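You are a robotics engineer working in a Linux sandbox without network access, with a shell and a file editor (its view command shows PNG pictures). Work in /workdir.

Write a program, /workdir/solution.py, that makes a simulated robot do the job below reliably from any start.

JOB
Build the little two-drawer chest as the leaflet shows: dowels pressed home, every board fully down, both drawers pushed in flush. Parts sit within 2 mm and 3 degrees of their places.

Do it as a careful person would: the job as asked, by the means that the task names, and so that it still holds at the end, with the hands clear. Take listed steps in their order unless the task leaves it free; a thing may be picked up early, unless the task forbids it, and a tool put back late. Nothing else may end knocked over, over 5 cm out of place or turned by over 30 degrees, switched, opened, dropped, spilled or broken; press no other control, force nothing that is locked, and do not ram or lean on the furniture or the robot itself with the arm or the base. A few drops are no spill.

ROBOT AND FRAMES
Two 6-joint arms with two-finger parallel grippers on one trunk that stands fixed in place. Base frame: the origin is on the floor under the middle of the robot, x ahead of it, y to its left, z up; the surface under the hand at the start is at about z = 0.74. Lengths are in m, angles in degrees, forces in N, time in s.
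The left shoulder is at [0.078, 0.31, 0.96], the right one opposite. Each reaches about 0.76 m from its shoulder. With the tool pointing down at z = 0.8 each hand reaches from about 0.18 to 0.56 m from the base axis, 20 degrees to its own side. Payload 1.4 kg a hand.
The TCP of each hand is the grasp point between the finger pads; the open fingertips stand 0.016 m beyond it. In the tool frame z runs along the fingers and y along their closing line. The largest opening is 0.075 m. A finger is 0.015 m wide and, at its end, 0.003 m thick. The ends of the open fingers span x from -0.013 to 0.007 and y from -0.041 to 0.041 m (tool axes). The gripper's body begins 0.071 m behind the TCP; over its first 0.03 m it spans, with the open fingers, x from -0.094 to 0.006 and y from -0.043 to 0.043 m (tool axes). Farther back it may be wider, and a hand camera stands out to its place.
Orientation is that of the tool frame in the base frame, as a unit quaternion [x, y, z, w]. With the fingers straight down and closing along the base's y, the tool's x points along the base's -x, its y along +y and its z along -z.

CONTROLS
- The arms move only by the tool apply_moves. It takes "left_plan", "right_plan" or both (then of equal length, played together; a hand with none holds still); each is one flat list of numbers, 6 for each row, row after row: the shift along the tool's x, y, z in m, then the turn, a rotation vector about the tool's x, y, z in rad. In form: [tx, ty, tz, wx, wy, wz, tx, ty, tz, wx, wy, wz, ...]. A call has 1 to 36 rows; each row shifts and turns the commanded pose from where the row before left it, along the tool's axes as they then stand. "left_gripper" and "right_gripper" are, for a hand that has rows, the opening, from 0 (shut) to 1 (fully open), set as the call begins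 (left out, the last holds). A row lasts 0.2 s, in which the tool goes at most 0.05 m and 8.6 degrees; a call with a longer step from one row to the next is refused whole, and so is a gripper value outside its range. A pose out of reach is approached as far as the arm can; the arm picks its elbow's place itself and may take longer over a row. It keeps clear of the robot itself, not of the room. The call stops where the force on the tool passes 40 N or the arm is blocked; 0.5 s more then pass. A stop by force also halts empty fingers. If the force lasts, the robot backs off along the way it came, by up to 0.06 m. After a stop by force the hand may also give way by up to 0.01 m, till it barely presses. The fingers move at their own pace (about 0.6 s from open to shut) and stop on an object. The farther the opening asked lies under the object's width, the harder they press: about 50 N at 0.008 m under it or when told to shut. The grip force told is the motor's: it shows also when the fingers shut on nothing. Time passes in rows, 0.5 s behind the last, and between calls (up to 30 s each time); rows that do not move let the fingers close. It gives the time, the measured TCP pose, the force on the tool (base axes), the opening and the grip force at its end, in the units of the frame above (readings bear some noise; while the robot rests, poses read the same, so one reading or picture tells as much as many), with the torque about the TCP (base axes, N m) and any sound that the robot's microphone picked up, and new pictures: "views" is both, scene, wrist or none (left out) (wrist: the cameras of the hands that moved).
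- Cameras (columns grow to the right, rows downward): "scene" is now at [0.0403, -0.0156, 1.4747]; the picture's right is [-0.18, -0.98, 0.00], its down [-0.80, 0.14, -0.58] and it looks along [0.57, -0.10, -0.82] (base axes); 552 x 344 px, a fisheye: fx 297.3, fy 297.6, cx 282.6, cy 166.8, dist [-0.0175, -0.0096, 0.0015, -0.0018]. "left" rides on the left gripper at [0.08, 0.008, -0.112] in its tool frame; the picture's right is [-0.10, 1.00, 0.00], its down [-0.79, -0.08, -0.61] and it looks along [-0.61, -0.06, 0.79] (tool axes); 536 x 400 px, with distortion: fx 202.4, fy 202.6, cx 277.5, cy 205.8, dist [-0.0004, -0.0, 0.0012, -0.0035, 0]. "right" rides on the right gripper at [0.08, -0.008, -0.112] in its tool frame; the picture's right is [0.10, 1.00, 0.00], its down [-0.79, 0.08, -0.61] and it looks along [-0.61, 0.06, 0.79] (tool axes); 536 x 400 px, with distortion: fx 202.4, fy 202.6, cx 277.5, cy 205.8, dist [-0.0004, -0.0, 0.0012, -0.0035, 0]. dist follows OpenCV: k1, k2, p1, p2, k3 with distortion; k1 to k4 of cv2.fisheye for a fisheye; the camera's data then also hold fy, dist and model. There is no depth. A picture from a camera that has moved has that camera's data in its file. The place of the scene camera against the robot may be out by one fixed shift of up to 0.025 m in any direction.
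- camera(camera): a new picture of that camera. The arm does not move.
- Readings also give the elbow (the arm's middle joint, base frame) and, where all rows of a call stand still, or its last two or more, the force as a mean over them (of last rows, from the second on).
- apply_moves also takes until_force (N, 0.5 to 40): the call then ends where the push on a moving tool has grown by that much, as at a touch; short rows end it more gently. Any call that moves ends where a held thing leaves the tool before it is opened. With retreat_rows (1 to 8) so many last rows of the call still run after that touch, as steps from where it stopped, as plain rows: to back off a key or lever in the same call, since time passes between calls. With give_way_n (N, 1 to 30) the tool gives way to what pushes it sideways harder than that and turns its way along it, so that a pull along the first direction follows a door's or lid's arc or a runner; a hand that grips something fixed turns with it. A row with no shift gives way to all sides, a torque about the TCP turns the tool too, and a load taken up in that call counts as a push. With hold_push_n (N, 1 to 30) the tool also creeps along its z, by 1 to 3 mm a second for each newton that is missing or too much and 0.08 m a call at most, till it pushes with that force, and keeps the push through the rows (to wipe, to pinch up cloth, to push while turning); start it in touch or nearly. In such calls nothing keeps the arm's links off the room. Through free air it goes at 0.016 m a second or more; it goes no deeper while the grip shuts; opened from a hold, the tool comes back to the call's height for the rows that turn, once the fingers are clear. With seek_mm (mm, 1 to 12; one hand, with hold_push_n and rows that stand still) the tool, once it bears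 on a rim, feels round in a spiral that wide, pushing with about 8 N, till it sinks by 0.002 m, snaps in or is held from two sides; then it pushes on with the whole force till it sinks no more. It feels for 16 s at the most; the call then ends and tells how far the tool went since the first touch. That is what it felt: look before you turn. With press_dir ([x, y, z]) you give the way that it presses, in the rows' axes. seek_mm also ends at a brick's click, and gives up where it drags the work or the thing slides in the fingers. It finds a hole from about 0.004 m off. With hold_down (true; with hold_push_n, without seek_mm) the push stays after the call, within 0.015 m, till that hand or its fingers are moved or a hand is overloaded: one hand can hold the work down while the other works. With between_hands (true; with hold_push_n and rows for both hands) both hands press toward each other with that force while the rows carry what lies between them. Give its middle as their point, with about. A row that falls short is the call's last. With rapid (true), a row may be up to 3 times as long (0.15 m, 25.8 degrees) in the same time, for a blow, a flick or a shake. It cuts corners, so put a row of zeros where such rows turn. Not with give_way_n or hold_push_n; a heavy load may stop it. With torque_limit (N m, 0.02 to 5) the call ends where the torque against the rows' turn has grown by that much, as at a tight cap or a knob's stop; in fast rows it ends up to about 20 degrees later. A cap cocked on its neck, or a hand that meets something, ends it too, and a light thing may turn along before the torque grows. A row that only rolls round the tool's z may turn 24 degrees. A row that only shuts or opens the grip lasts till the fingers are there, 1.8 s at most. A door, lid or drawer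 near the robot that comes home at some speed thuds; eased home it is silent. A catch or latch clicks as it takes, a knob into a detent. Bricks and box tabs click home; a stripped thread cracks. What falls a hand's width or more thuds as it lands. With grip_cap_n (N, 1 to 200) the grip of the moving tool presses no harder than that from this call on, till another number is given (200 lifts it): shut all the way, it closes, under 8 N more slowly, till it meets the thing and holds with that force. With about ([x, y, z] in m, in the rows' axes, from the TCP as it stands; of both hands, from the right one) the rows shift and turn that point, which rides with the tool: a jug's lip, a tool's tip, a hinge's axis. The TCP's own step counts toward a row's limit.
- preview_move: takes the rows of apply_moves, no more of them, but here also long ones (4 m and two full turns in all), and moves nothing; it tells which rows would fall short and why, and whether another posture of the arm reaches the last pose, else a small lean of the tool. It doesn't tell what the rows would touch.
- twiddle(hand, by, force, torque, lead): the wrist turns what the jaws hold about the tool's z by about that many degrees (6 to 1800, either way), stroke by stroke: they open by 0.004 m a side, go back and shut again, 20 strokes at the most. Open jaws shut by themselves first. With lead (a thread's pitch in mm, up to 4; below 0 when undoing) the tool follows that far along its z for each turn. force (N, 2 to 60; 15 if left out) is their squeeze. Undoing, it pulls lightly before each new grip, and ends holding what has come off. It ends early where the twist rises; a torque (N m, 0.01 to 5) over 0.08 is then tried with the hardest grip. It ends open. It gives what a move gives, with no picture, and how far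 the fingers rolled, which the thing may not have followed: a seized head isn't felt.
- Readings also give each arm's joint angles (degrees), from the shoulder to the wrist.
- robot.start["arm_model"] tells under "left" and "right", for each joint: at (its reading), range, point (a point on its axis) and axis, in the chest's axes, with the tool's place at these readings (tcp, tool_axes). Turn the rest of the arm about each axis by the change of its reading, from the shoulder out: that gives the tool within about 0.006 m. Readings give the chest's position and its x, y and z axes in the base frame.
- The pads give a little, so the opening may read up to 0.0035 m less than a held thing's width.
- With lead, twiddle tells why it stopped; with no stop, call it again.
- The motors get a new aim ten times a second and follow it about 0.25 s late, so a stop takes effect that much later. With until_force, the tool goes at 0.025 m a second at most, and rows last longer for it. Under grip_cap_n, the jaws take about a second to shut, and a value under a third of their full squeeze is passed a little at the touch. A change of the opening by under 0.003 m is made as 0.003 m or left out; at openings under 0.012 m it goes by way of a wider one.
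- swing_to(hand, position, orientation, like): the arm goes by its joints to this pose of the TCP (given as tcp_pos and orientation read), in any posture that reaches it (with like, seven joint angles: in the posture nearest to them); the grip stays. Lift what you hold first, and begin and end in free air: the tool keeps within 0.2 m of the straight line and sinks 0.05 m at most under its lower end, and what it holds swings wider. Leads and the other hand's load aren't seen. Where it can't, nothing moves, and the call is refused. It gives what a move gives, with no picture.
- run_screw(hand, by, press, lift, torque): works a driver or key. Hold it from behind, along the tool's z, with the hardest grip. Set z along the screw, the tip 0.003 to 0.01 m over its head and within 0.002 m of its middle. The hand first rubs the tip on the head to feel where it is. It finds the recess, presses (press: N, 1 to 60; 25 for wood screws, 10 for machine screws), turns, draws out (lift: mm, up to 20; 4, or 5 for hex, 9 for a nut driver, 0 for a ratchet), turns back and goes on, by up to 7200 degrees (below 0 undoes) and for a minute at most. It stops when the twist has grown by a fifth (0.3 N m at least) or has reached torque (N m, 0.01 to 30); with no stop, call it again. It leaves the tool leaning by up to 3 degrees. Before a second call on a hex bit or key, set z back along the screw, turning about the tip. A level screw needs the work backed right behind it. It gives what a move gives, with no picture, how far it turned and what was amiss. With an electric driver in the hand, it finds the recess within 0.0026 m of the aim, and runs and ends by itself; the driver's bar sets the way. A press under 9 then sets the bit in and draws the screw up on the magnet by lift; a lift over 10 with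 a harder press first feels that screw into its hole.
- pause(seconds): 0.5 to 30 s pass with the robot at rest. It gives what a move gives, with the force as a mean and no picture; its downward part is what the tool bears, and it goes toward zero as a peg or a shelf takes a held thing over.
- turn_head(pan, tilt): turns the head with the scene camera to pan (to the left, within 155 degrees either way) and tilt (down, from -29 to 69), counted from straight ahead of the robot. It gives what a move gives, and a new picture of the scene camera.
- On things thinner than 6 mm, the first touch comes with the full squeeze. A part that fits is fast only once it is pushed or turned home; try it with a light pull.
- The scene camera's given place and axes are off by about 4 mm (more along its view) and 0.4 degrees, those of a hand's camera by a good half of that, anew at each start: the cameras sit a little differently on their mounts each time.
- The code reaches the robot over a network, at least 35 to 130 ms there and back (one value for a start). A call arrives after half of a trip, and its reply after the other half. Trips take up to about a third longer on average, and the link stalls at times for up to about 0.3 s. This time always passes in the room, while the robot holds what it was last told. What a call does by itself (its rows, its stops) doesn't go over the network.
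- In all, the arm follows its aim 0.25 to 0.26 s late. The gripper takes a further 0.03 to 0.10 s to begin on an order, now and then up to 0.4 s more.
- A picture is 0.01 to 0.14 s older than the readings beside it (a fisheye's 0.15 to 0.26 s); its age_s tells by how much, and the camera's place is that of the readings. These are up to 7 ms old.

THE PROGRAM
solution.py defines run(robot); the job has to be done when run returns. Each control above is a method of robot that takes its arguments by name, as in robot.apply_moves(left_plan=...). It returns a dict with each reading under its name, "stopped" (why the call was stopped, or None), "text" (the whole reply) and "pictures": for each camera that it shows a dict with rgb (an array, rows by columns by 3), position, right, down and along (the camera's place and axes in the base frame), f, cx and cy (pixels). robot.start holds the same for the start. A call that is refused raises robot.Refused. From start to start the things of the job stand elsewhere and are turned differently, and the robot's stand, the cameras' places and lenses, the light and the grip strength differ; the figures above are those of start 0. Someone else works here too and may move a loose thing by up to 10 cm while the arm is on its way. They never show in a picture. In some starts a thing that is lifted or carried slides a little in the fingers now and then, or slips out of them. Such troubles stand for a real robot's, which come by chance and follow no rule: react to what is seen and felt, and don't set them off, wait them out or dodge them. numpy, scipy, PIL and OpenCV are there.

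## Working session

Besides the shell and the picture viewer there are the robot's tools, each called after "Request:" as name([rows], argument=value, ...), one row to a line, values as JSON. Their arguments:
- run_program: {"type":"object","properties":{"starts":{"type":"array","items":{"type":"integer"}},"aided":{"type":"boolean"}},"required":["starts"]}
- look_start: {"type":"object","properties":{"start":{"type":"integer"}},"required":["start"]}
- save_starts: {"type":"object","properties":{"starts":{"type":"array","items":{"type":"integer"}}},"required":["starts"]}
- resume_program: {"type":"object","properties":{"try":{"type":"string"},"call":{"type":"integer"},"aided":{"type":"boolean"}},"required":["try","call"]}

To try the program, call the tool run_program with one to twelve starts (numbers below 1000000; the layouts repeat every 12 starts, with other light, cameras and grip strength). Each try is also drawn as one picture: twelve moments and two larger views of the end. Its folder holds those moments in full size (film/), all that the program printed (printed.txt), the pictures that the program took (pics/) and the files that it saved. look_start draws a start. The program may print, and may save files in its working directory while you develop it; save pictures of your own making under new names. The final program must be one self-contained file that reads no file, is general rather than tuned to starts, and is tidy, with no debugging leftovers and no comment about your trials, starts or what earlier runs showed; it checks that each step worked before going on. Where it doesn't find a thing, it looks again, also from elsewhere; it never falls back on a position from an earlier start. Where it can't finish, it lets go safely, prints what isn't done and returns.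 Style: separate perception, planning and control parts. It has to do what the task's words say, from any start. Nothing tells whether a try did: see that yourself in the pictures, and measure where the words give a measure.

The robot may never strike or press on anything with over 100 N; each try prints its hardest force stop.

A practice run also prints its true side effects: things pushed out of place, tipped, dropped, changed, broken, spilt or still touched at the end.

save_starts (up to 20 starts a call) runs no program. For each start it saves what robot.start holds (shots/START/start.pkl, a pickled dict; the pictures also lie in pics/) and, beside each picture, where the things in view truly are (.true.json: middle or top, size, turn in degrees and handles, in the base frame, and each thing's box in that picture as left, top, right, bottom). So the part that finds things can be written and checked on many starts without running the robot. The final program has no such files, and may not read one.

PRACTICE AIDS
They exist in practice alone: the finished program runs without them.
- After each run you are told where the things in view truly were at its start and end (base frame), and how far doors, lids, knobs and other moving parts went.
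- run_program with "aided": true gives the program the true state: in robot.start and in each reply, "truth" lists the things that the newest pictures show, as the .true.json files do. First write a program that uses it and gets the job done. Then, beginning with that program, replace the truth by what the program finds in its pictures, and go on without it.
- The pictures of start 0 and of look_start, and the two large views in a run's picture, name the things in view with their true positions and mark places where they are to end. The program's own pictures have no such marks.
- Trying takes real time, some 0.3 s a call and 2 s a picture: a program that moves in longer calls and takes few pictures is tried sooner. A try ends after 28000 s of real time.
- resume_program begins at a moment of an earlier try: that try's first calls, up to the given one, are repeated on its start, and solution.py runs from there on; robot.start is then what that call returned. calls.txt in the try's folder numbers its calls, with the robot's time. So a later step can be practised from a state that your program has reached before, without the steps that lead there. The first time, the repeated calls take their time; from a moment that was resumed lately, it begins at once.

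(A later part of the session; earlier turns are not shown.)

```bash
cd /workdir; cat src/c_arm.py src/g_grips.py src/h_planner.py
```

```text
# ======================================================================================
# The arms: kinematics in the robot's base frame, and the shape of a hand
# ======================================================================================

SHOULDER = {'left': np.array([0.06, 0.3, 0.96]), 'right': np.array([0.06, -0.3, 0.96])}
SHOULDER_OUT, UPPER_ARM, FOREARM, FOREARM_BEND, WRIST = 0.0191, 0.264, 0.2531, 0.2398, 0.0748
TOOL = np.array([0.0441, 0, 0.1654])
JOINT_LOW = np.array([-120, -60, 27, -81, -80, -110]) * DEG
JOINT_HIGH = np.array([120, 105, 165, 81, 80, 110]) * DEG
STIFFNESS = np.array([350, 350, 350, 20, 20, 20.0])
STICKING = np.array([0.06, 0.28, 0.1, 0.45, 0.4, 0.38]) * DEG
FULL_OPENING = 0.075
TIP = 0.016


def chain(q, hand):
    """The joints' places and axes, and the tool's pose."""
    R1 = rot_z(q[0])
    R2, R3, R4 = R1 @ rot_y(q[1]), R1 @ rot_y(q[1] + q[2] - FOREARM_BEND), R1 @ rot_y(q[1] + q[2] + q[3])
    R6 = R4 @ rot_x(q[4]) @ rot_z(q[5])
    shoulder = SHOULDER[hand] + SHOULDER_OUT * R1[:, 0]
    elbow = shoulder + UPPER_ARM * R2[:, 2]
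    wrist = elbow + FOREARM * R3[:, 2]
    hub = wrist + WRIST * R4[:, 2]
    places = np.array([SHOULDER[hand], shoulder, elbow, wrist, hub, hub])
    axes = np.array([R1[:, 2], R1[:, 1], R1[:, 1], R1[:, 1], R4[:, 0], R6[:, 2]])
    return places, axes, pose(hub + R6 @ TOOL, R6)


def forward(q, hand):
    return chain(q, hand)[2]


def jacobian(q, hand, point=(0, 0, 0)):
    """Shift and turn (base axes) of a point of the tool for a turn of each joint."""
    places, axes, tool = chain(q, hand)
    return np.vstack([np.cross(axes, apply(tool, point) - places).T, axes.T])


def backward(T, hand):
    """Joint angles for one or many tool poses; NaN beyond the arm's length."""
    R = T[..., :3, :3]
    hub = T[..., :3, 3] - R @ TOOL - SHOULDER[hand]
    q0 = np.arctan2(hub[..., 1], hub[..., 0])
    c, s = np.cos(q0)[..., None], np.sin(q0)[..., None]
    ahead, aside = c * R[..., 0, :] + s * R[..., 1, :], c * R[..., 1, :] - s * R[..., 0, :]
    pitch = np.arctan2(ahead[..., 2], R[..., 2, 2]) % (2 * np.pi)
    out = np.hypot(hub[..., 0], hub[..., 1]) - SHOULDER_OUT - WRIST * np.sin(pitch)
    up = hub[..., 2] - WRIST * np.cos(pitch)
    cosine = (out ** 2 + up ** 2 - UPPER_ARM ** 2 - FOREARM ** 2) / (2 * UPPER_ARM * FOREARM)
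    bend = np.where(np.abs(cosine) < 1, np.arccos(np.clip(cosine, -1, 1)), np.nan)
    q1 = np.arctan2(out, up) - np.arctan2(FOREARM * np.sin(bend), UPPER_ARM + FOREARM * np.cos(bend))
    q2 = bend + FOREARM_BEND
    return np.stack([q0, q1, q2, pitch - q1 - q2, -np.arcsin(np.clip(aside[..., 2], -1, 1)),
                     np.arctan2(aside[..., 0], aside[..., 1])], axis=-1)


def read_joints(reply, hand):
    """Joint angles that agree best with the rounded readings of joints, elbow and tool."""
    angles = reply[hand + '_joint angles']
    side = -1 if hand == 'left' else 1
    q = np.array([side * angles[0], angles[1], angles[3], angles[4], side * (angles[5] - 90), side * angles[6]]) * DEG
    places, axes, tool = chain(q, hand)
    elbow = np.cross(axes, places[2] - places).T * [1, 1, 0, 0, 0, 0]
    turn = Rotation.from_quat(reply[hand + '_orientation']).as_matrix() @ tool[:3, :3].T
    J = np.vstack([np.eye(6), jacobian(q, hand), elbow[:2]])
    gap = np.r_[np.zeros(6), reply[hand + '_tcp_pos'] - tool[:3, 3], rotvec(turn), (reply[hand + '_elbow'] - places[2])[:2]]
    weight = 1 / np.r_[[0.04 * DEG] * 6, [0.06 * MM] * 3, [0.05 * DEG] * 3, [0.12 * MM] * 2]
    return q + np.linalg.lstsq(J * weight[:, None], gap * weight, rcond=None)[0]


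def joint_room(q):
    """How far the nearest joint is from its limit; negative if beyond it or out of reach."""
    return np.nan_to_num(np.minimum(q - JOINT_LOW, JOINT_HIGH - q), nan=-1.0).min(axis=-1)


def tool_axes(azimuth, tilt, roll=0.0):
    """Fingers down, tilted forward toward the azimuth with the camera underneath, then rolled."""
    return rot_z(azimuth) @ rot_y(-tilt) @ np.diag([-1.0, 1, -1]) @ rot_z(roll)


# Along a finger, in millimetres: z in the tool frame, x of its back edge, its thickness.
FINGER = np.array([(16, -6, 3), (12, -10, 3.7), (8, -13.5, 4.5), (0, -20.5, 6.2), (-10, -30, 9.5), (-20, -41, 12.5),
                   (-32, -58, 16), (-42, -80, 19), (-54, -94, 23), (-68, -94, 25)])
FINGER_FRONT = 6
HAND_BOXES = [(-94, 7, -44, 44, -101, -68, BLACK), (-76, -12, -32, 32, -200, -101, BLACK),
              (-12, 70, -10, 10, -134, -122, BLACK), (66, 100, -22, 22, -138, -114, BLACK), (72, 92, -22, 22, -114, -104, BLACK)]


def hand_boxes(width):
    """Boxes round a hand that is open this wide."""
    half = width / MM / 2
    boxes = list(HAND_BOXES)
    for (z1, front, thin), (z0, back, thick) in zip(FINGER[:-1], FINGER[1:]):
        outer, edge = half + (thin + thick) / 2, (front + back) / 2
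        boxes += [(edge, FINGER_FRONT, low, high, z0, z1, BLACK) for low, high in ((half, outer), (-outer, -half))]
    return boxes


def make_hand(hand, width, at):
    part = Part(hand + ' hand', hand_boxes(width), at=at, edges=False)
    part.hand = hand
    return part


def make_fingertips(width, at):
    """The ends of both fingers, as their camera sees them."""
    half = width / MM / 2 + 0.4
    corners = np.array([(x, half + y, z) for z, back, thick in ((16, -5.5, 2.75), (2, -18.5, 5.5))
                        for x in (back, 5.2) for y in (0, thick)])
    return Part('fingertips', rounds=[(corners * [1, side, 1], BLACK) for side in (1, -1)], at=at)


class Arm:
    """One arm: its readings, its command, the side of its gears' play, and the sag of its joints."""

    def __init__(self, hand, reply):
        self.hand = hand
        self.q = self.command = read_joints(reply, hand)
        self.command_known = True
        self.sense, self.sag = np.zeros(6), np.zeros(6)
        self.read(reply)

    def read(self, reply):
        """Takes in new readings and tells how far the joints have gone."""
        before, self.q = self.q, read_joints(reply, self.hand)
        moved = self.q - before
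        self.sense = np.clip(self.sense + moved / (0.12 * DEG) * (np.abs(moved) > 0.07 * DEG), -1, 1)
        lead = self.command - self.q
        self.sag = np.clip(self.sag, lead - 1.3 * STICKING, lead + 1.3 * STICKING)
        self.width = reply[self.hand + '_width']
        self.force = np.array(reply.get(self.hand + '_mean force', reply[self.hand + '_wrist_force']))
        return np.linalg.norm(moved)


# ======================================================================================
# Planning: ways to hold the parts
# ======================================================================================

TIP_CORNERS = np.array([[FINGER_FRONT, 0, 16], [FINGER[0, 1], 0, 16]]) * MM
TIP_MIDDLE = TIP_CORNERS.mean(axis=0)
FLIP = pose(R=rot_x(np.pi))
DOWEL_END = np.array([0, 0, 0.015])
PAD_DEPTH = 0.0033
NUDGE = 0.025
# For each tilt of the hand, the middle and the half length of the pad's stretch that meets a lying dowel.
PAD_CHORD = np.array([(-28, -8, 8), (-15, -2.9, 8.6), (0, -1.7, 7.6), (15, 0.4, 6.3), (30, 3.8, 3.8), (45, 6, 3.3)])


class Grips:
    """Tool poses in some part's frame, with their merits, the hand's opening and the width to be held."""

    def __init__(self, opening, options, width=0.0):
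        self.opening, self.options, self.width = opening, options, width
        self.tools, self.merits = (np.array(column) for column in zip(*options))

    def __add__(self, more):
        return Grips(self.opening, self.options + more.options, self.width)


def tips_at(point, R, x, opening=0.0):
    """The tool pose with this x of the fingertips over a point and their lowest corner level with it."""
    over = R @ [x, 0, TIP]
    lowest = (TIP_CORNERS @ R[2]).min() - abs(R[2, 1]) * (opening / 2 + FINGER[0, 2] * MM)
    return pose(point - np.r_[over[:2], lowest], R)


def axial_grip(lean, overlap):
    """Pose in the tool frame of a dowel that is held by so much of its length, with its z pointing out."""
    R = rot_y(lean)
    pad = TIP_MIDDLE - [0.002, 0, 0.007]
    return pose(pad + R[:, 2] * (((TIP_CORNERS - pad) @ R[:, 2]).max() + DOWEL_END[2] - overlap), R)


def spun(T, count=24):
    """A pose turned about its own z by equal steps."""
    return np.array([T @ pose(R=rot_z(a)) for a in np.linspace(0, 2 * np.pi, count, endpoint=False)])


def stands(dowel):
    return abs(dowel.pose[2, 2]) > 0.8


def standing_grips(point, overlap, leans):
    """Ways to hold a dowel by its upper end while it stands with its middle at a point; the first lean is the best."""
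    return Grips(0.02, [(tool, -abs(lean - leans[0]) / 5) for lean in leans
                        for tool in spun(pose(point) @ FLIP) @ inverse(axial_grip(lean * DEG, overlap))])


def free_end_grips(place):
    """Ways to take a lying dowel that leave one of its ends free."""
    middle, axis = place[:3, 3], place[:3, 2]
    turns = [(way, tilt, tool_axes(np.arctan2(way[1], way[0]), tilt * DEG)) for way in (axis, -axis) for tilt in (0, 8, 16)]
    return Grips(0.018, [(tips_at(middle + 0.0045 * way - [0, 0, PAD_DEPTH], R, FINGER_FRONT * MM), -abs(tilt - 5) / 20)
                         for way, tilt, R in turns])


def plumb(tool, grip, foot):
    """The tool pose near a given one at which the held dowel stands upright with its foot at a point."""
    axis = tool[:3, :3] @ grip[:3, 2]
    turn = np.cross(axis, [0, 0, -1])
    R = rot_about(turn / np.sinc(np.arccos(np.clip(-axis[2], -1, 1)) / np.pi)) @ tool[:3, :3]
    return pose(foot - R @ apply(grip, DOWEL_END), R)


def clamped(grip, lengthwise):
    """A dowel's pose in the tool frame once the shut fingers have drawn it in line, with z toward its free end."""
    axis = np.array([0.0, 1, 0]) if lengthwise else unit(grip[:3, 2] * [1, 0, 1])
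    middle = grip[:3, 3] * [1, 0, 1]
    axis = axis if axis @ (middle - TIP_MIDDLE + [0.002, 0, 0.004]) >= 0 else -axis
    across = np.array([1.0, 0, 0]) if lengthwise else np.array([axis[2], 0, -axis[0]])
    return pose(middle, np.c_[across, np.cross(axis, across), axis])


def squeeze_grip(dowel, settings):
    """Any closing of the fingers on a lying dowel: its tool pose, opening, tolerance and merit.

    The settings are the azimuth, tilt and lean of the hand, the dowel's offsets along and across
    the pads, and the spare opening.
    """
    azimuth, tilt, lean, along, across, spare = settings
    R = rot_z(azimuth) @ rot_x(lean) @ tool_axes(0, tilt)
    axis = np.abs(dowel.pose[:3, 2] @ rot_z(azimuth))
    skew = np.arctan2(axis[1], axis[0])
    opening = 0.008 * axis[0] + 0.029 * axis[1] + spare
    middle, half = (np.interp(tilt / DEG, PAD_CHORD[:, 0], PAD_CHORD[:, i]) * MM for i in (1, 2))
    point = dowel.pose[:3, 3] + rot_z(azimuth) @ [along, across, -PAD_DEPTH]
    tolerance = min(spare / 2 - abs(across) + 0.001, half - abs(along) + 0.001 + 0.008 * axis[0] ** 2)
    shallow = abs(np.sin(lean)) * (opening / 2 + 0.003 + 0.015 * axis[1])
    merit = -np.interp(skew / DEG, [0, 25, 50, 70, 90], [0, 0.4, 2, 1.5, 0.2]) - abs(tilt) - (shallow / 0.0014) ** 2
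    return tips_at(point, R, middle, opening), opening, tolerance, merit - abs(along) / 0.012


def nudge_stroke(dowel, azimuth, tilt, roll):
    """The pose from which the shut fingers' straight edge pushes a lying dowel, and the way it pushes."""
    R = tool_axes(azimuth, tilt, roll)
    way = unit(R[:, 0] * [1, 1, 0])
    start = dowel.pose[:3, 3] - way * (0.01 + 0.012 * abs(dowel.pose[:3, 2] @ way))
    behind = 0.005 * np.sin(tilt) * R[:, 2] * [1, 1, 0]
    return tips_at(start + behind - [0, 0, 0.003], R, FINGER_FRONT * MM), way


def wall_grips(start, end, depth, width, best=0.5, tilts=(-24, -12, 0, 12, 20, 28, 36)):
    """Ways to take a wall from above, between two points of its upper edge; all lengths in millimetres."""
    start, end = np.array(start) * MM, np.array(end) * MM
    length = np.linalg.norm(end - start)
    options = []
    for way in (end - start, start - end):
        for tilt in tilts:
            R = tool_axes(np.arctan2(way[1], way[0]), tilt * DEG)
            for share in np.linspace(0, 1, 2 * int(length / 0.025) + 1):
                point = start + share * (end - start) - [0, 0, depth * MM]
                options.append((pose(point - R @ TIP_MIDDLE, R), -abs(tilt - 8) / 20 - abs(share - best) * length / 0.04))
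    return Grips((width + 11) * MM, options, width * MM)


def touches(point, way, tilts=(0, 10, 20, 30)):
    """Ways to put the tips of the shut fingers to a point, for pushing along a direction."""
    turns = [tool_axes(azimuth * DEG, tilt * DEG, roll * DEG)
             for azimuth in range(-90, 91, 15) for tilt in tilts for roll in (-90, -45, 0, 45, 90)]
    return Grips(0.0, [(pose(point - R @ TIP_MIDDLE - way * np.abs(R[:, 0] @ way) * 0.006, R), 8 * (R[:, 2] @ way - 1)) for R in turns])


def front_touches(point):
    """Ways to lay the broad end of the shut fingers across a point of the chest's front."""
    turns = [(tool_axes(0, tilt * DEG, roll * DEG), tilt) for tilt in (22, 28, 34, 40, 46) for roll in (-90, 90)]
    edges = [TIP_MIDDLE + [0, np.sign(R[0, 1]) * FINGER[0, 2] * MM, 0] for R, _ in turns]
    return Grips(0.0, [(pose(point - R @ edge, R), -abs(tilt - 30) / 20) for (R, tilt), edge in zip(turns, edges)])


UPRIGHT_GRIPS = wall_grips((-31, 0, 75), (19, 0, 75), 20, 15)
BACK_GRIPS = wall_grips((-100, 0, 73), (100, 0, 73), 18, 3)
TOP_GRIPS = wall_grips((61.5, -60, 40), (61.5, 60, 40), 20, 12)
FRONT_GRIPS = wall_grips((4, -25, 73), (4, 25, 73), 18, 8)
DRAWER_GRIPS = (FRONT_GRIPS + wall_grips((116.2, -25, 63), (116.2, 25, 63), 18, 5)
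                + wall_grips((35, -52.6, 63), (85, -52.6, 63), 18, 5) + wall_grips((35, 52.6, 63), (85, 52.6, 63), 18, 5))
# What each hand can take hold of to slide the work board: the dowel holder, and the pairs of clips.
HANDLES = {'right': [wall_grips((-105, HOLDER_Y, 11.3), (105, HOLDER_Y, 11.3), 8, 30, tilts=(0, 10, 20, 30))],
           'left': [wall_grips((side * x, y, 16), (side * x + 1, y, 16), 7, 2 * half + 12, tilts=(0, 6, 12, 16, 20, 24))
                    for y, x, half in RACKS for side in (-1, 1)]}


# ======================================================================================
# Planning: room to move, routes, grasps, meetings of the hands, and views
# ======================================================================================

class Space:
    """Tells how far a hand, with what it carries, stays from some obstacles."""

    BOXES = make_hand('', 0, None).boxes
    HAND = np.vstack([surface(lo, hi, min(0.005 + 0.2 * (TIP - hi[2]), 0.017)) for lo, hi, _ in BOXES])
    OPENS = np.vstack([np.tile([0, np.sign(lo[1] + hi[1]) / 2, 0], (len(surface(lo, hi, min(0.005 + 0.2 * (TIP - hi[2]), 0.017))), 1))
                       for lo, hi, _ in BOXES])

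    def __init__(self, obstacles, load=None):
        self.solids = Solids(obstacles)
        self.points, self.opens = self.HAND, self.OPENS
        self.margin = 0.03 * (TIP - self.HAND[:, 2])
< truncated lines 301-309 >
...tools, opening, far=0.035):
        return (self.solids.distance(self.cloud(tools, opening), far) - self.margin).min(axis=-1)

    def leeway(self, tools, opening):
        """How far off sideways a hand may be when it comes down to these poses."""
        lower = np.zeros(self.margin.shape + (3,))
        lower[:, 2] = self.margin
        return np.min([(self.solids.distance(self.cloud(raised(tools, up), opening) - lower, 0.01, 8) - self.margin / 2).min(axis=-1)
                       for up in (0, 0.025)], axis=0)


def safety(leeway):
    """A score for the room to be off: 0 if ample, less if tight, falling fast once there is none."""
    return np.interp(leeway / MM, [-100, -2, 0, 1, 2, 3, 4], [-300, -16, -8, -4.5, -2, -0.6, 0])


def comfort(q):
    """A score for joint angles: 0 well inside their limits, less near them, minus infinity beyond."""
    room = joint_room(q)
    return np.where(room > 0, 3 * np.sqrt(np.clip(room / (12 * DEG), 0, 1)) - 3, -np.inf)


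class Choice:
    """A chosen way to hold something; the tool's pose is in the frame of the grips it came from."""

    def __init__(self, score=-np.inf, hand=None, tool=None, opening=0.0, width=0.0):
        self.score, self.hand, self.tool, self.opening, self.width = score, hand, tool, opening, width

    def __bool__(self):
        return bool(self.score > -14)


def best_of(choices):
    return max(choices, key=lambda choice: choice.score, default=Choice())


def other(hand):
    return HANDS[1 - HANDS.index(hand)]


class Planner:
    def __init__(self, world, cal, arms):
        self.world, self.cal, self.arms = world, cal, arms
        self.random = np.random.default_rng(0)

    def tool(self, hand):
        return self.cal.tool(hand, self.arms[hand].q, self.arms[hand].sense)

    def hand(self, hand):
        return make_hand(hand, self.arms[hand].width, self.tool(hand))

    def things(self, ignore=()):
        """All that stands on the table."""
        return [part for part in [self.world.room, *self.world.parts()] if not part.hand and part not in ignore]

    def space(self, hand):
        """The room that a hand has now, with its load, among the things and the other hand."""
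        beside = [part for part in (self.hand(other(hand)), self.world.load(other(hand))) if part]
        return Space(self.things() + beside, self.world.load(hand))

    def near(self, hand, tool):
        """Whether the other hand is near a pose of this one, or near its way there."""
        way = np.linspace(self.tool(hand)[:3, 3], tool[:3, 3], 6)
        return np.linalg.norm((way - self.tool(other(hand))[:3, 3])[:, :2], axis=1).min() < 0.3

    def ease(self, hand, tools, rise=0.03):
        """The comfort of the joints at some tool poses and above them."""
        return np.minimum(comfort(self.cal.joints(hand, tools)), comfort(self.cal.joints(hand, raised(tools, rise))) + 1)

    def lifted(self, hand, q, height):
        """Joint angles that put the tool higher, drawn in and tilted as far as that takes."""
        tool = self.cal.tool(hand, q)
        outward = self.cal.board()[:3, :3].T @ [np.cos(q[0]), np.sin(q[0]), 0]
        options = [pose(tool[:3, 3] + height * ([0, 0, 1] - inward * outward),
                        rot_about(tilt * DEG * np.cross(outward, [0, 0, 1])) @ tool[:3, :3])
                   for tilt in (0, 8, 16, 26, 38) for inward in (0, 0.4, 1)]
        joints = self.cal.joints(hand, np.array(options))
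        return joints[np.argmax(joint_room(joints) > min(0, joint_room(q)))]

    def route(self, hand, goal, opening):
        """Joint angles along a free way to the goal, and the clearance at each."""
        start, space = self.arms[hand].q, self.space(hand)
        ends = space.clearance(self.cal.tool(hand, np.array([start, goal])), opening).min() - 0.001
        ups = [[[self.lifted(hand, q, h) for h in (0.025, 0.05, 0.09, 0.13)[:n]] for n in range(5)] for q in (start, goal)]
        ways = [[start, *a, *b[::-1], goal] for a in ups[0] for b in ups[1]]
        for _ in range(30):
            a, b = (up[self.random.integers(1, 5)] for up in ups)
            via = (a[-1] + b[-1]) / 2 + self.random.normal([0, -10, -5, 0, 0, 0], [12, 12, 15, 20, 15, 20]) * DEG
            ways.append([start, *a, np.clip(via, JOINT_LOW, JOINT_HIGH), *b[::-1], goal])
        levers = np.array([0.4, 0.4, 0.35, 0.25, 0.18, 0.12])
        lengths = [np.linalg.norm(np.diff(way, axis=0) * levers, axis=1) for way in ways]
        best, lowest = None, np.inf
        for i in np.argsort([length.sum() for length in lengths]):
            if lengths[i].sum() < lowest and np.all(np.isfinite(ways[i])):
                path = np.vstack([start] + [np.linspace(a, b, int(length / 0.015) + 2)[1:]
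                                            for a, b, length in zip(ways[i], ways[i][1:], lengths[i])])
                clear = space.clearance(self.cal.tool(hand, path), opening)
                cost = lengths[i].sum() * (1 + 25 * np.mean(np.square(np.maximum(1 - clear / 0.025, 0))))
                cost += 1000 * max(min(ends, 0.004) - clear.min(), 0)
                if clear.min() > min(ends, 0.001) and cost < lowest:
                    best, lowest = (path, clear), cost
        if best is None:
            raise Trouble(f'the {hand} hand finds no free way')
        return best

    def choose(self, hand, grips, places, ignore=()):
        """The best of the grips for a part that is to be taken or left at each of some places."""
        tools = np.array(places)[:, None] @ grips.tools
        scores = grips.merits + self.ease(hand, tools).sum(axis=0)
        space, best = Space(self.things(ignore)), Choice()
        order = np.argsort(-scores)
        for batch in np.array_split(order, len(order) // 12 + 1):
            if scores[batch[0]] > max(best.score, -14):
                rated = scores[batch] + safety(space.leeway(tools[:, batch], grips.opening).min(axis=0))
                best = best_of([best, Choice(rated.max(), hand, grips.tools[batch[rated.argmax()]], grips.opening, grips.width)])
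        return best

    def either(self, grips, places, ignore=()):
        return best_of([self.choose(hand, grips, places, ignore) for hand in HANDS])

    def vacant(self, part, places, beside=()):
        """Those of some places where a part would stand free."""
        around, shell = Solids(self.things([part]) + list(beside)), part.shell()
        return (place for place in places if around.distance(apply(raised(place, 0.003), shell), 0.01, 4).min() > 0.005)

    def handle(self, hand, moved):
        """The best hold on the work board for a hand that is to go along with it."""
        room, choices = Space([self.world.room]), []
        for grips in map(copy.copy, HANDLES[hand]):
            ends = moved @ grips.tools
            grips.merits = grips.merits / 3 + self.ease(hand, ends) + safety(room.clearance(raised(ends, 0.03), grips.opening) - 0.02)
            choices.append(self.choose(hand, grips, [np.eye(4)]))
        return best_of(choices)

    def transfer(self, part, last_grips, goals, grips, stages):
        """The grip that takes a part through its goals or, if none does well, to a stage where it is taken anew."""
        direct = self.either(last_grips, [part.pose, *goals], [part])
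        if direct.score > -2.5 or not stages:
            return direct, None

        def rough(ways, places):
            return max((ways.merits + self.ease(hand, np.array(places)[:, None] @ ways.tools).sum(axis=0)).max() for hand in HANDS)

        best = direct.score, direct, None
        for stage in sorted(self.vacant(part, stages), key=lambda stage: -rough(grips, [part.pose, stage]) - rough(last_grips, [stage, *goals]))[:6]:
            first = self.either(grips, [part.pose, stage], [part])
            score = first.score / 3 + self.either(last_grips, [stage, *goals], [part]).score - 1.5
            best = max(best, (score, first, stage), key=lambda option: option[0])
        return best[1:]

    def search(self, hand, make, low, high, ignore):
        """The best of a family of grips, by a random search that narrows round the good ones."""
        space = Space(self.things(ignore))
        settings, kept = self.random.uniform(low, high, (500, len(low))), []
        for width in (0.1, 0.06, 0.04, 0.02, 0):
            tools, openings, tolerances, merits = (np.array(column) for column in zip(*map(make, settings)))
            scores = merits + self.ease(hand, tools)
            hopeful = np.argsort(-scores - safety(tolerances))[:70 if kept else 160]
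            hopeful = hopeful[np.isfinite(scores[hopeful])]
            if len(hopeful):
                leeways = np.minimum(space.leeway(tools[hopeful], openings[hopeful]), tolerances[hopeful])
                kept += zip(scores[hopeful] + safety(leeways), hopeful, settings[hopeful], tools[hopeful], openings[hopeful])
            kept = sorted(kept, key=lambda entry: -entry[0])[:round(4 + 80 * width)]
            if not kept:
                return Choice()
            parents = np.array([entry[2] for entry in kept])[self.random.integers(len(kept), size=100)]
            reach = width * np.r_[2, np.subtract(high, low)[1:]]
            settings = np.clip(parents + self.random.normal(size=parents.shape) * reach, low, high)
        return Choice(kept[0][0], hand, *kept[0][3:])

    def squeeze(self, hand, dowel, ignore=()):
        """The best way for a hand to take a lying dowel at all."""
        return self.search(hand, lambda settings: squeeze_grip(dowel, settings), [-3.5, -28 * DEG, -10 * DEG, -0.008, -0.003, 0.004],
                           [3.5, 50 * DEG, 10 * DEG, 0.008, 0.003, 0.011], [dowel, *ignore])

    def nudge(self, hand, dowel):
        """The best push to bring a lying dowel nearer to an arm and clear of other things."""
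        shoulders = apply(inverse(self.cal.board()), np.array(list(SHOULDER.values())))
        beside = Solids(self.things([dowel])[1:])

        def remoteness(point):
            reach = np.linalg.norm((point - shoulders)[:, :2], axis=1).min()
            return max(reach - 0.58, 0) - beside.distance(point + [0, 0, 0.004], 0.03, 20)

        here = remoteness(dowel.pose[:3, 3])

        def stroke(settings):
            azimuth, tilt, side = settings
            tool, way = nudge_stroke(dowel, azimuth, tilt, np.sign(side) * 75 * DEG + side * 25 * DEG)
            gain = here - remoteness(dowel.pose[:3, 3] + NUDGE * way)
            merit = np.interp(gain / NUDGE, [-1, 0.1, 0.3, 1], [-30, -12, -6, 0])
            return tool, 0.0, 0.004, merit - 8 * abs(tool[2, 0]) - 0.25 * max(tilt / DEG - 54, 0)

        return self.search(hand, stroke, [-3.5, 0, -1], [3.5, 60 * DEG, 1], [dowel])

    def meeting(self, dowel, leans, overlap):
        """Poses of giver and taker for passing a held dowel, and the taker's lean; the overlap shrinks if it must."""
        giver, taker = dowel.hand, other(dowel.hand)
        hands, space = Space([make_hand(giver, 0.016, np.eye(4))]), Space(self.things())
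        for overlap in np.arange(overlap, 0.008, -0.001):
            offsets = np.vstack([spun(dowel.grip @ FLIP) @ inverse(axial_grip(lean, overlap)) for lean in leans])
            gaps = (hands.solids.distance(hands.cloud(offsets, 0.018)) - 5 * hands.margin).min(axis=1)
            if np.sum(gaps > 0.0015) >= 4:
                break
        side = 1 if giver == 'left' else -1
        low, high = np.array([[0.32, -0.15, 0.86, -110, -10, -110], [0.5, 0.15, 1.06, 10, 100, 110]])
        draws = self.random.uniform(low, high, (3000, 6))
        for width in (0.08, 0.03, 0):
            tools = inverse(self.cal.board()) @ np.array([
                pose(d[:3], tool_axes(side * d[3] * DEG, d[4] * DEG, d[5] * DEG)) for d in draws])[:, None]
            takers = tools @ offsets
            scores = np.where(gaps > 0, 400 * np.minimum(gaps, 0.003), -np.inf) - 8 * tools[..., 2, 3]
            scores += comfort(self.cal.joints(taker, shifted(takers, 0.05 * (tools @ dowel.grip)[..., :3, 2])))
            for hand, T in ((giver, tools), (taker, takers)):
                q, camera = self.cal.joints(hand, T), T @ inverse(self.cal.fingers[hand])
                scores += comfort(q) - np.nan_to_num(np.abs(q[..., 4]) + 0.3 * np.abs(q[..., 5]))
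                scores += np.minimum(-camera[..., 2, 2], 0.4)
                scores += 60 * np.minimum(np.minimum(camera[..., 2, 3], apply(T, -TOOL)[..., 2] - 0.03) - 0.13, 0)
            parents = draws[np.argsort(-scores.max(axis=1))[:30]]
            draws = np.clip(np.repeat(parents, 25, axis=0) + self.random.normal(size=(750, 6)) * width * (high - low), low, high)
        for flat in np.argsort(-scores, axis=None)[:2000:5]:
            i, j = np.unravel_index(flat, scores.shape)
            if np.isfinite(scores[i, j]) and space.clearance(np.array([tools[i, 0], takers[i, j]]), 0.02, 0.06).min() > 0.025:
                return tools[i, 0], takers[i, j], leans[j * len(leans) // len(offsets)]
        return None

    def view(self, hand, points, weights):
        """The tool pose whose camera shows most of some weighted points, and how much that is."""
        count, base = 500, self.cal.board()
        aims = points[self.random.choice(len(points), count, p=weights / weights.sum())]
        draws = self.random.uniform([-70, -10, -100, 0.13], [70, 45, 100, 0.26], (count, 4))
        seat = inverse(self.cal.fingers[hand])
        tools = []
        for aim, (swing, tilt, roll, distance) in zip(aims, draws):
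            outward = aim - apply(inverse(base), SHOULDER[hand])
            R = tool_axes(np.arctan2(outward[1], outward[0]) + swing * DEG, tilt * DEG, roll * DEG)
            ray = unit([self.random.uniform(-0.5, 0.5), self.random.uniform(0.1, 0.6), 1])
            tools.append(pose(aim - R @ apply(seat, distance * ray), R))
        tools = np.array(tools)
        joints = self.cal.joints(hand, tools)
        tools, joints = (values[joint_room(joints) > 3 * DEG] for values in (tools, joints))
        local = apply(inverse(tools @ seat), points)
        framed = np.all(np.abs(local[..., :2]) < [1.15, 0.85] * local[..., 2:], axis=-1)
        worth = framed * weights * np.minimum(1, 0.18 / np.maximum(np.linalg.norm(local, axis=-1), 0.01)) ** 2
        near = np.exp(-0.15 * np.linalg.norm(joints - self.arms[hand].q, axis=1))
        space, best, tried = Space(self.things(), self.world.load(hand)), (None, 0), 0
        for i in np.argsort(-worth.sum(axis=1) * near):
            if tried > 40 or worth[i].sum() * near[i] <= best[1]:
                break
            if space.clearance(tools[i], self.arms[hand].width) > 0.02:
                tried += 1
                eye = (tools[i] @ seat)[:3, 3]
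                solids = Solids(self.things()[1:] + [make_hand(hand, self.arms[hand].width, tools[i])])
                gain = worth[i][solids.cast(eye, points - eye)[0] > 0.98].sum() * near[i]
                if gain > best[1]:
                    best = tools[i], gain
        return best
```

```bash
cd /workdir; cat src/i_control.py src/j_survey.py
```

```text
# ======================================================================================
# Control: moving the soft arms, gripping, pressing and looking
# ======================================================================================

def rows_along(hand, joints):
    tools = [forward(q, hand) for q in joints]
    return np.array([step_between(a, b) for a, b in zip(tools, tools[1:])])


def paced(paths, steps):
    """Joint angles, row by row, along the hands' paths: with given row lengths, starting and ending gently."""
    moves = np.array([rows_along(hand, path) for hand, path in paths.items()])
    sizes = np.maximum(np.linalg.norm(moves[..., :3], axis=2), np.linalg.norm(moves[..., 3:], axis=2) / 3.2).max(axis=0)
    run = np.r_[0, np.cumsum(sizes / steps + 1e-9)]
    for count in itertools.count(1):
        speeds = np.minimum(1, np.minimum(np.arange(1, count + 1) / 2, np.arange(count, 0, -1) / 3))
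        if speeds.sum() >= run[-1]:
            break
    marks = np.r_[0, np.cumsum(speeds), speeds.sum()] * run[-1] / speeds.sum()
    return {hand: np.array([np.interp(marks, run, column) for column in path.T]).T for hand, path in paths.items()}


def parked(hand):
    """Joint angles that keep a hand out of the way and out of the scene camera's view."""
    side = 1 if hand == 'left' else -1
    return backward(pose([0.28, side * 0.53, 0.97], tool_axes(side * 20 * DEG, 15 * DEG)), hand)


class Rig:
    """Works the robot, and keeps the world and the calibration in step with it."""

    def __init__(self, robot, world):
        self.robot, self.world = robot, world
        self.arms = {hand: Arm(hand, robot.start) for hand in HANDS}
        self.cal = Calibration({hand: inverse(forward(arm.q, hand)) @ Picture(robot.start['pictures'][hand]).given
                                for hand, arm in self.arms.items()})
        self.plan = Planner(world, self.cal, self.arms)
        self.tool = self.plan.tool

    def call(self, name, **arguments):
        try:
            reply = getattr(self.robot, name)(**arguments)
        except self.robot.Refused as refusal:
            raise Trouble(f'{name} was refused: {refusal}')
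        for hand, arm in self.arms.items():
            if hand + '_tcp_pos' in reply:
                moved = arm.read(reply)
                if moved > 0.15 * DEG:
                    self.cal.travelled(hand, moved)
        self.carry()
        return reply

    def carry(self):
        for part in self.world.parts():
            if part.hand:
                part.pose = self.tool(part.hand) @ part.grip

    def send(self, joints, opening=None, **options):
        """One call of rows through the joint angles of one or both hands; raises Trouble if they do not all run."""
        for hand, path in joints.items():
            options[hand + '_plan'] = rows_along(hand, path).ravel().tolist()
            if opening is not None:
                options[hand + '_gripper'] = float(np.clip(opening / FULL_OPENING, 0, 1))
            self.arms[hand].command = path[-1]
        try:
            reply = self.call('apply_moves', **options)
            fault = reply['stopped'] or next((key for key in reply if 'hand out of reach' in key), None)
            if fault:
                raise Trouble(fault)
        except Trouble:
            for hand in joints:
                self.forget_command(hand)
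            raise
        return reply

    def hold_still(self, *hands, rows=1, **options):
        return self.send({hand: [self.arms[hand].command] * (rows + 1) for hand in hands}, **options)

    def forget_command(self, hand):
        arm = self.arms[hand]
        arm.command, arm.command_known, arm.sag = arm.q, False, np.zeros(6)

    def follow(self, paths, steps, opening=None):
        joints = paced({hand: np.vstack([self.arms[hand].command, path]) for hand, path in paths.items()}, steps)
        for first in range(0, min(map(len, joints.values())) - 1, 36):
            self.send({hand: path[first:first + 37] for hand, path in joints.items()}, opening)

    def regain_command(self, hand):
        """Puts the command where the arm is, after a call that has left it unknown."""
        arm = self.arms[hand]
        if not arm.command_known:
            tool, arm.command = forward(arm.q, hand), arm.q
            self.call('swing_to', hand=hand, position=tool[:3, 3].tolist(),
                      orientation=Rotation.from_matrix(tool[:3, :3]).as_quat().tolist())
            arm.command_known = True

    def move(self, hand, goal, opening=None):
        """Takes a hand to some joint angles, along a free way."""
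        arm = self.arms[hand]
        if not np.all(np.isfinite(goal)):
            raise Trouble(f'the {hand} hand does not reach')
        self.regain_command(hand)
        path, clear = self.plan.route(hand, goal, max(arm.width, opening or 0))
        steps = np.clip(1.2 * np.minimum(clear[1:], clear[:-1]), 0.008, 0.03 if self.world.load(hand) else 0.04)
        fade = np.clip(np.linspace(4, -4, len(path)), 0, 1)[:, None]
        last = np.clip((path[-1] - path[max(-4, -len(path))]) / STICKING, -1, 1)
        path = path + fade * (arm.command - arm.q) + fade[::-1] * 0.8 * STICKING * last
        arm.sag = np.zeros(6)
        self.follow({hand: path[1:]}, steps, opening)

    def travel(self, hand, tool, opening=None):
        self.move(hand, self.cal.joints(hand, tool), opening)

    def park(self, *hands):
        for hand in hands:
            if np.abs(self.arms[hand].q - parked(hand)).max() > 5 * DEG:
                self.move(hand, parked(hand))

    def course(self, hand, goal, force=(0, 0, 0), point=TIP_MIDDLE):
        """Commands that move a hand straight to a pose, leading each joint by its friction and by a force to be added."""
        self.regain_command(hand)
        arm = self.arms[hand]
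        start, shares = self.tool(hand) @ pose(point), np.linspace(0, 1, 9)
        tools = np.array([blend(start, goal @ pose(point), share) for share in shares]) @ pose(-point)
        path = self.cal.joints(hand, tools, arm.sense)
        way = path[-1] - path[0]
        path += self.cal.joints(hand, goal, np.where(np.abs(way) > 0.15 * DEG, np.sign(way), arm.sense)) - path[-1]
        if not np.all(np.isfinite(path)):
            raise Trouble(f'the {hand} hand does not reach')
        moving = np.abs(way) > np.array([0.03, 0.03, 0.04, 0.06, 0.08, 0.25]) * DEG
        lead = arm.command - arm.q
        taut = (lead - arm.sag) * np.sign(way) > 0.5 * STICKING
        lead = np.where(moving & ~taut, arm.sag + STICKING * np.sign(way), lead)
        extra = jacobian(path[-1], hand, point)[:3].T @ self.cal.board()[:3, :3] @ force / STIFFNESS
        path = path[1:] + lead + shares[1:, None] * extra
        path[-1] = np.where(moving, path[-1], arm.command + extra)
        return path

    def glide(self, hand, goal, step=0.008, **options):
        self.follow({hand: self.course(hand, goal, **options)}, step)

    def shove(self, hand, shift, step):
        """Shifts a hand's command, whatever the hand bears on."""
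        command = forward(self.arms[hand].command, hand)
        shifts = np.linspace(0, 1, 5)[1:, None] * (self.cal.board()[:3, :3] @ shift)
        self.follow({hand: backward(np.array([shifted(command, shift) for shift in shifts]), hand)}, step)

    def error(self, hand, goal, point=TIP_MIDDLE):
        """How far a point of the hand is from where the goal puts it."""
        return apply(self.tool(hand), point) - apply(goal, point)

    def settle(self, hand, goal, point=TIP_MIDDLE, within=0.0008, tries=4, way=(0, 0, 1), turn=DEG):
        """Corrects a hand until a point of it is where the goal puts it; along a given way it may be further off."""
        for _ in range(tries):
            error = self.error(hand, goal, point)
            askew = np.linalg.norm(step_between(self.tool(hand), goal)[3:])
            if np.linalg.norm(error - 0.6 * (error @ way) * np.asarray(way)) < within and askew < turn:
                break
            self.glide(hand, goal, point=point)

    def relax(self, *hands):
        """Takes back the commands to where the arms are, so that they no longer push."""
        for hand in hands:
            self.regain_command(hand)
        self.follow({hand: [self.arms[hand].q] for hand in hands}, 0.015)
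        for hand in hands:
            self.arms[hand].sag = np.zeros(6)

    def rise(self, hand, height, step=0.01):
        """Lifts a hand straight up, or as nearly so as the arm can."""
        self.glide(hand, self.cal.tool(hand, self.plan.lifted(hand, self.arms[hand].q, height)), step)

    def press(self, hand, force, way=(0, 0, -1), rows=8, **options):
        """Presses along a direction of the board frame, and tells if something snapped home."""
        try:
            reply = self.call('apply_moves', hold_push_n=force, press_dir=(self.tool(hand)[:3, :3].T @ way).tolist(),
                              **{hand + '_plan': [0.0] * 6 * rows}, **options)
        finally:
            self.forget_command(hand)
        return 'snap' in str(reply.get('heard'))

    def set_fingers(self, hand, opening, **options):
        self.hold_still(hand, opening=opening, **options)
        return self.arms[hand].width

    def release(self, hand, opening):
        load = self.world.load(hand)
        if load:
            load.hand = None
        self.set_fingers(hand, opening)

    def look(self, *hands):
        """Takes pictures and refines the calibration and the parts; tells the pictures and the parts seen."""
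        reply = self.hold_still(*hands, views='wrist')
        pictures = [Picture(reply['pictures'][hand], hand) for hand in hands]
        for picture in pictures:
            arm = self.arms[picture.hand]
            picture.pose, picture.cov, _ = self.cal.expect(arm.hand, arm.q, arm.sense)
        blockers = [self.world.room] + [self.plan.hand(hand) for hand in HANDS]
        tools = {hand: self.tool(hand) for hand in HANDS}
        parts = self.world.parts()
        seen = refine(pictures, parts, parts[1:], blockers)
        for picture in pictures:
            picture.blockers, picture.solids = blockers, Solids(parts + blockers[1:])
            tools[picture.hand] = picture.pose @ self.cal.fingers[picture.hand]
            if picture.sound:
                self.cal.learn(picture.hand, self.arms[picture.hand].q, self.arms[picture.hand].sense, picture)
        for part in seen:
            if part.hand:
                part.grip = inverse(tools[part.hand]) @ part.pose
        self.carry()
        return pictures, seen


# ======================================================================================
# The job: finding the board and the loose parts
# ======================================================================================

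BOARD_LEVEL = 0.749
DRAWER_AREA = (-0.185, 0.3, -0.37, 0.37)
DOWEL_AREA = (-0.2, 0.42, -0.42, 0.42)
RESTING = spread(2, 2, 0.3, 0.3, 0.3, 3)
# Tool places (x, y toward the hand's side, z) and attitudes (swing, tilt, roll) for the first pictures.
FIRST_VIEWS = [(-0.03, 0.1, 0.2, 0, 15, 0), (0, 0.06, 0.17, 0, 25, 50), (-0.02, 0.12, 0.16, 0, 20, -50),
               (-0.05, 0.08, 0.15, 30, 25, 0), (-0.03, 0.12, 0.16, -25, 25, 0)]


class Survey:
    """Finds out where the board, the hands and the loose parts are."""

    def __init__(self, rig):
        self.rig, self.world, self.cal, self.plan = rig, rig.world, rig.cal, rig.plan
        self.board_seen = None

    def begin(self):
        self.rig.follow({hand: np.linspace(self.rig.arms[hand].q, parked(hand), 8)[1:] for hand in HANDS}, 0.04)
        self.overview()
        for hand in HANDS:
            self.calibrate(hand)

    def scene(self):
        """A scene picture that is fitted to the board, and the board's pose as this camera has it."""
        for pan, tilt in ((6, 55), (0, 50), (18, 58), (-10, 60)):
            picture = Picture(self.rig.call('turn_head', pan=pan, tilt=tilt)['pictures']['scene'])
            rough = find_board(picture, BOARD_LEVEL)
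            if rough is not None:
                self.world.room = self.world.room or make_room(rough[0, 3])
                picture.pose, picture.cov = inverse(rough) @ picture.given, spread(15, 15, 15, 0.8, 0.8, 0.8)
                known = [part for part in self.world.parts() if part not in self.world.drawers or part.home]
                picture.blockers = [self.world.room]
                refine([picture], known, [], picture.blockers)
                if picture.sound:
                    board = picture.given @ inverse(picture.pose)
                    return picture, pose([*board[:2, 3], BOARD_LEVEL], rot_z(heading(board)))
        raise Trouble('the work board is not in sight')

    def overview(self):
        """Places the board and the loose drawers by the scene camera."""
        picture, board = self.scene()
        if self.board_seen is None:
            self.cal.set_board(board, 15 * MM, 1.2 * DEG)
        self.board_seen = board
        self.world.drawers = [drawer for drawer in self.world.drawers if drawer.home or drawer.hand]
        self.add_drawers(picture)

    def shift_board(self, board, shift, turn):
        self.world.room.pose = inverse(board) @ self.cal.board() @ self.world.room.pose
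        self.cal.set_board(board, shift, turn)
        self.rig.carry()

    def add_drawers(self, picture):
        masks = []
        for _ in range(4):
            picture.solids, picture.free = Solids(self.world.parts() + masks), None
            place = spot_drawer(picture, DRAWER_AREA) if len(self.world.drawers) < 2 else None
            if place is None:
                break
            drawer = make_drawer(place)
            drawer.doubt(spread(5, 5, 2, 1.5, 1.5, 4))
            (self.world.drawers if confirm(picture, drawer, self.world.parts()) else masks).append(drawer)
            drawer.cov = drawer.cov + spread(1.5, 1.5, 0.5, 0.5, 0.5, 1)

    def calibrate(self, hand):
        side = 1 if hand == 'left' else -1
        sound, offsets = 0, []
        for x, y, z, swing, tilt, roll in FIRST_VIEWS:
            place = np.array([x, side * y, z])
            outward = unit((place - apply(inverse(self.cal.board()), SHOULDER[hand])) * [1, 1, 0])
            R = tool_axes(np.arctan2(outward[1], outward[0]) - side * swing * DEG, tilt * DEG, roll * DEG)
            tools = np.array([pose(place - back * outward, R) for back in np.arange(0, 0.25, 0.01)])
            reachable = joint_room(self.cal.joints(hand, tools)) > 3 * DEG
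            if reachable.any():
                self.rig.travel(hand, tools[reachable.argmax()], FULL_OPENING)
                picture = self.rig.look(hand)[0][0]
                sound += picture.sound
                offsets.append(spot_fingers(picture, self.rig.arms[hand].width, self.cal.fingers[hand]))
        self.rig.park(hand)
        offsets = [offset for offset in offsets if offset is not None]
        if sound < 3 or not offsets:
            raise Trouble(f'the {hand} camera does not make out the board and the fingers')
        self.cal.fingers[hand] = self.cal.fingers[hand] @ step_pose(np.median(offsets, axis=0))

    def look_at(self, points, weights, hands=HANDS):
        """Takes the picture that shows most of some weighted points."""
        views = {hand: self.plan.view(hand, points, weights) for hand in hands}
        hand = max(hands, key=lambda hand: views[hand][1])
        if views[hand][0] is None:
            raise Trouble('no hand can look there')
        if self.plan.near(hand, views[hand][0]):
            self.rig.park(other(hand))
        self.rig.travel(hand, views[hand][0])
        return self.rig.look(hand)

    def update_dowels(self, picture, area=DOWEL_AREA):
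        """Strikes out the loose dowels that a picture does not show where it should, and enters the new ones."""
        if not picture.sound:
            return
        for dowel in self.world.loose_dowels():
            looked, found = picture.counts.get(dowel, (0, 0))
            if looked >= 10 and found < 0.45 * looked:
                self.world.dowels.remove(dowel)
        picture.solids, picture.free = Solids(self.world.parts() + picture.blockers[1:]), None
        for place in spot_dowels([picture], self.plan.things(), area):
            dowel = make_dowel(place)
            dowel.doubt(spread(2, 2, 1, 3, 3, 8) if abs(place[2, 2]) < 0.5 else spread(1, 1, 3, 3, 3, 1))
            if confirm(picture, dowel, self.world.parts()) and stands_out(picture, dowel):
                axis, eye = apply(dowel.pose, [[0, 0, z] for z in (-0.008, 0, 0.008)]), picture.pose[:3, 3]
                twice = self.world.dowels and np.isfinite(Solids(self.world.dowels).cast(eye, axis - eye)[0]).any()
                if not twice and Solids(self.world.parts()).distance(axis).max() > 0.002:
                    self.world.dowels.append(dowel)

    def find_dowels(self, wanted, near=None, views=12):
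        """Looks round, first near the holder or a given point, until so many loose dowels are known."""
        points, open_ = resting_places(self.plan.things(), 0.008, DOWEL_AREA)
        points = points[open_]
        middle = np.c_[np.clip(points[:, 0], -0.12, 0.3), np.full(len(points), HOLDER_Y * MM)] if near is None else near[:2]
        weights = np.exp(-np.linalg.norm(points[:, :2] - middle, axis=1) / 0.05) * np.where(points[:, 2] > 0.03, 0.1, 1)
        pictures = []
        while len(self.world.loose_dowels()) < wanted and len(pictures) < views:
            some = self.plan.random.choice(len(points), 700, p=weights / weights.sum())
            pictures += self.look_at(points[some], np.ones(len(some)))[0]
            weights *= 1.02 - np.minimum(1, 1.5 * sight(pictures[-1], points)[1])
            self.update_dowels(pictures[-1])
```

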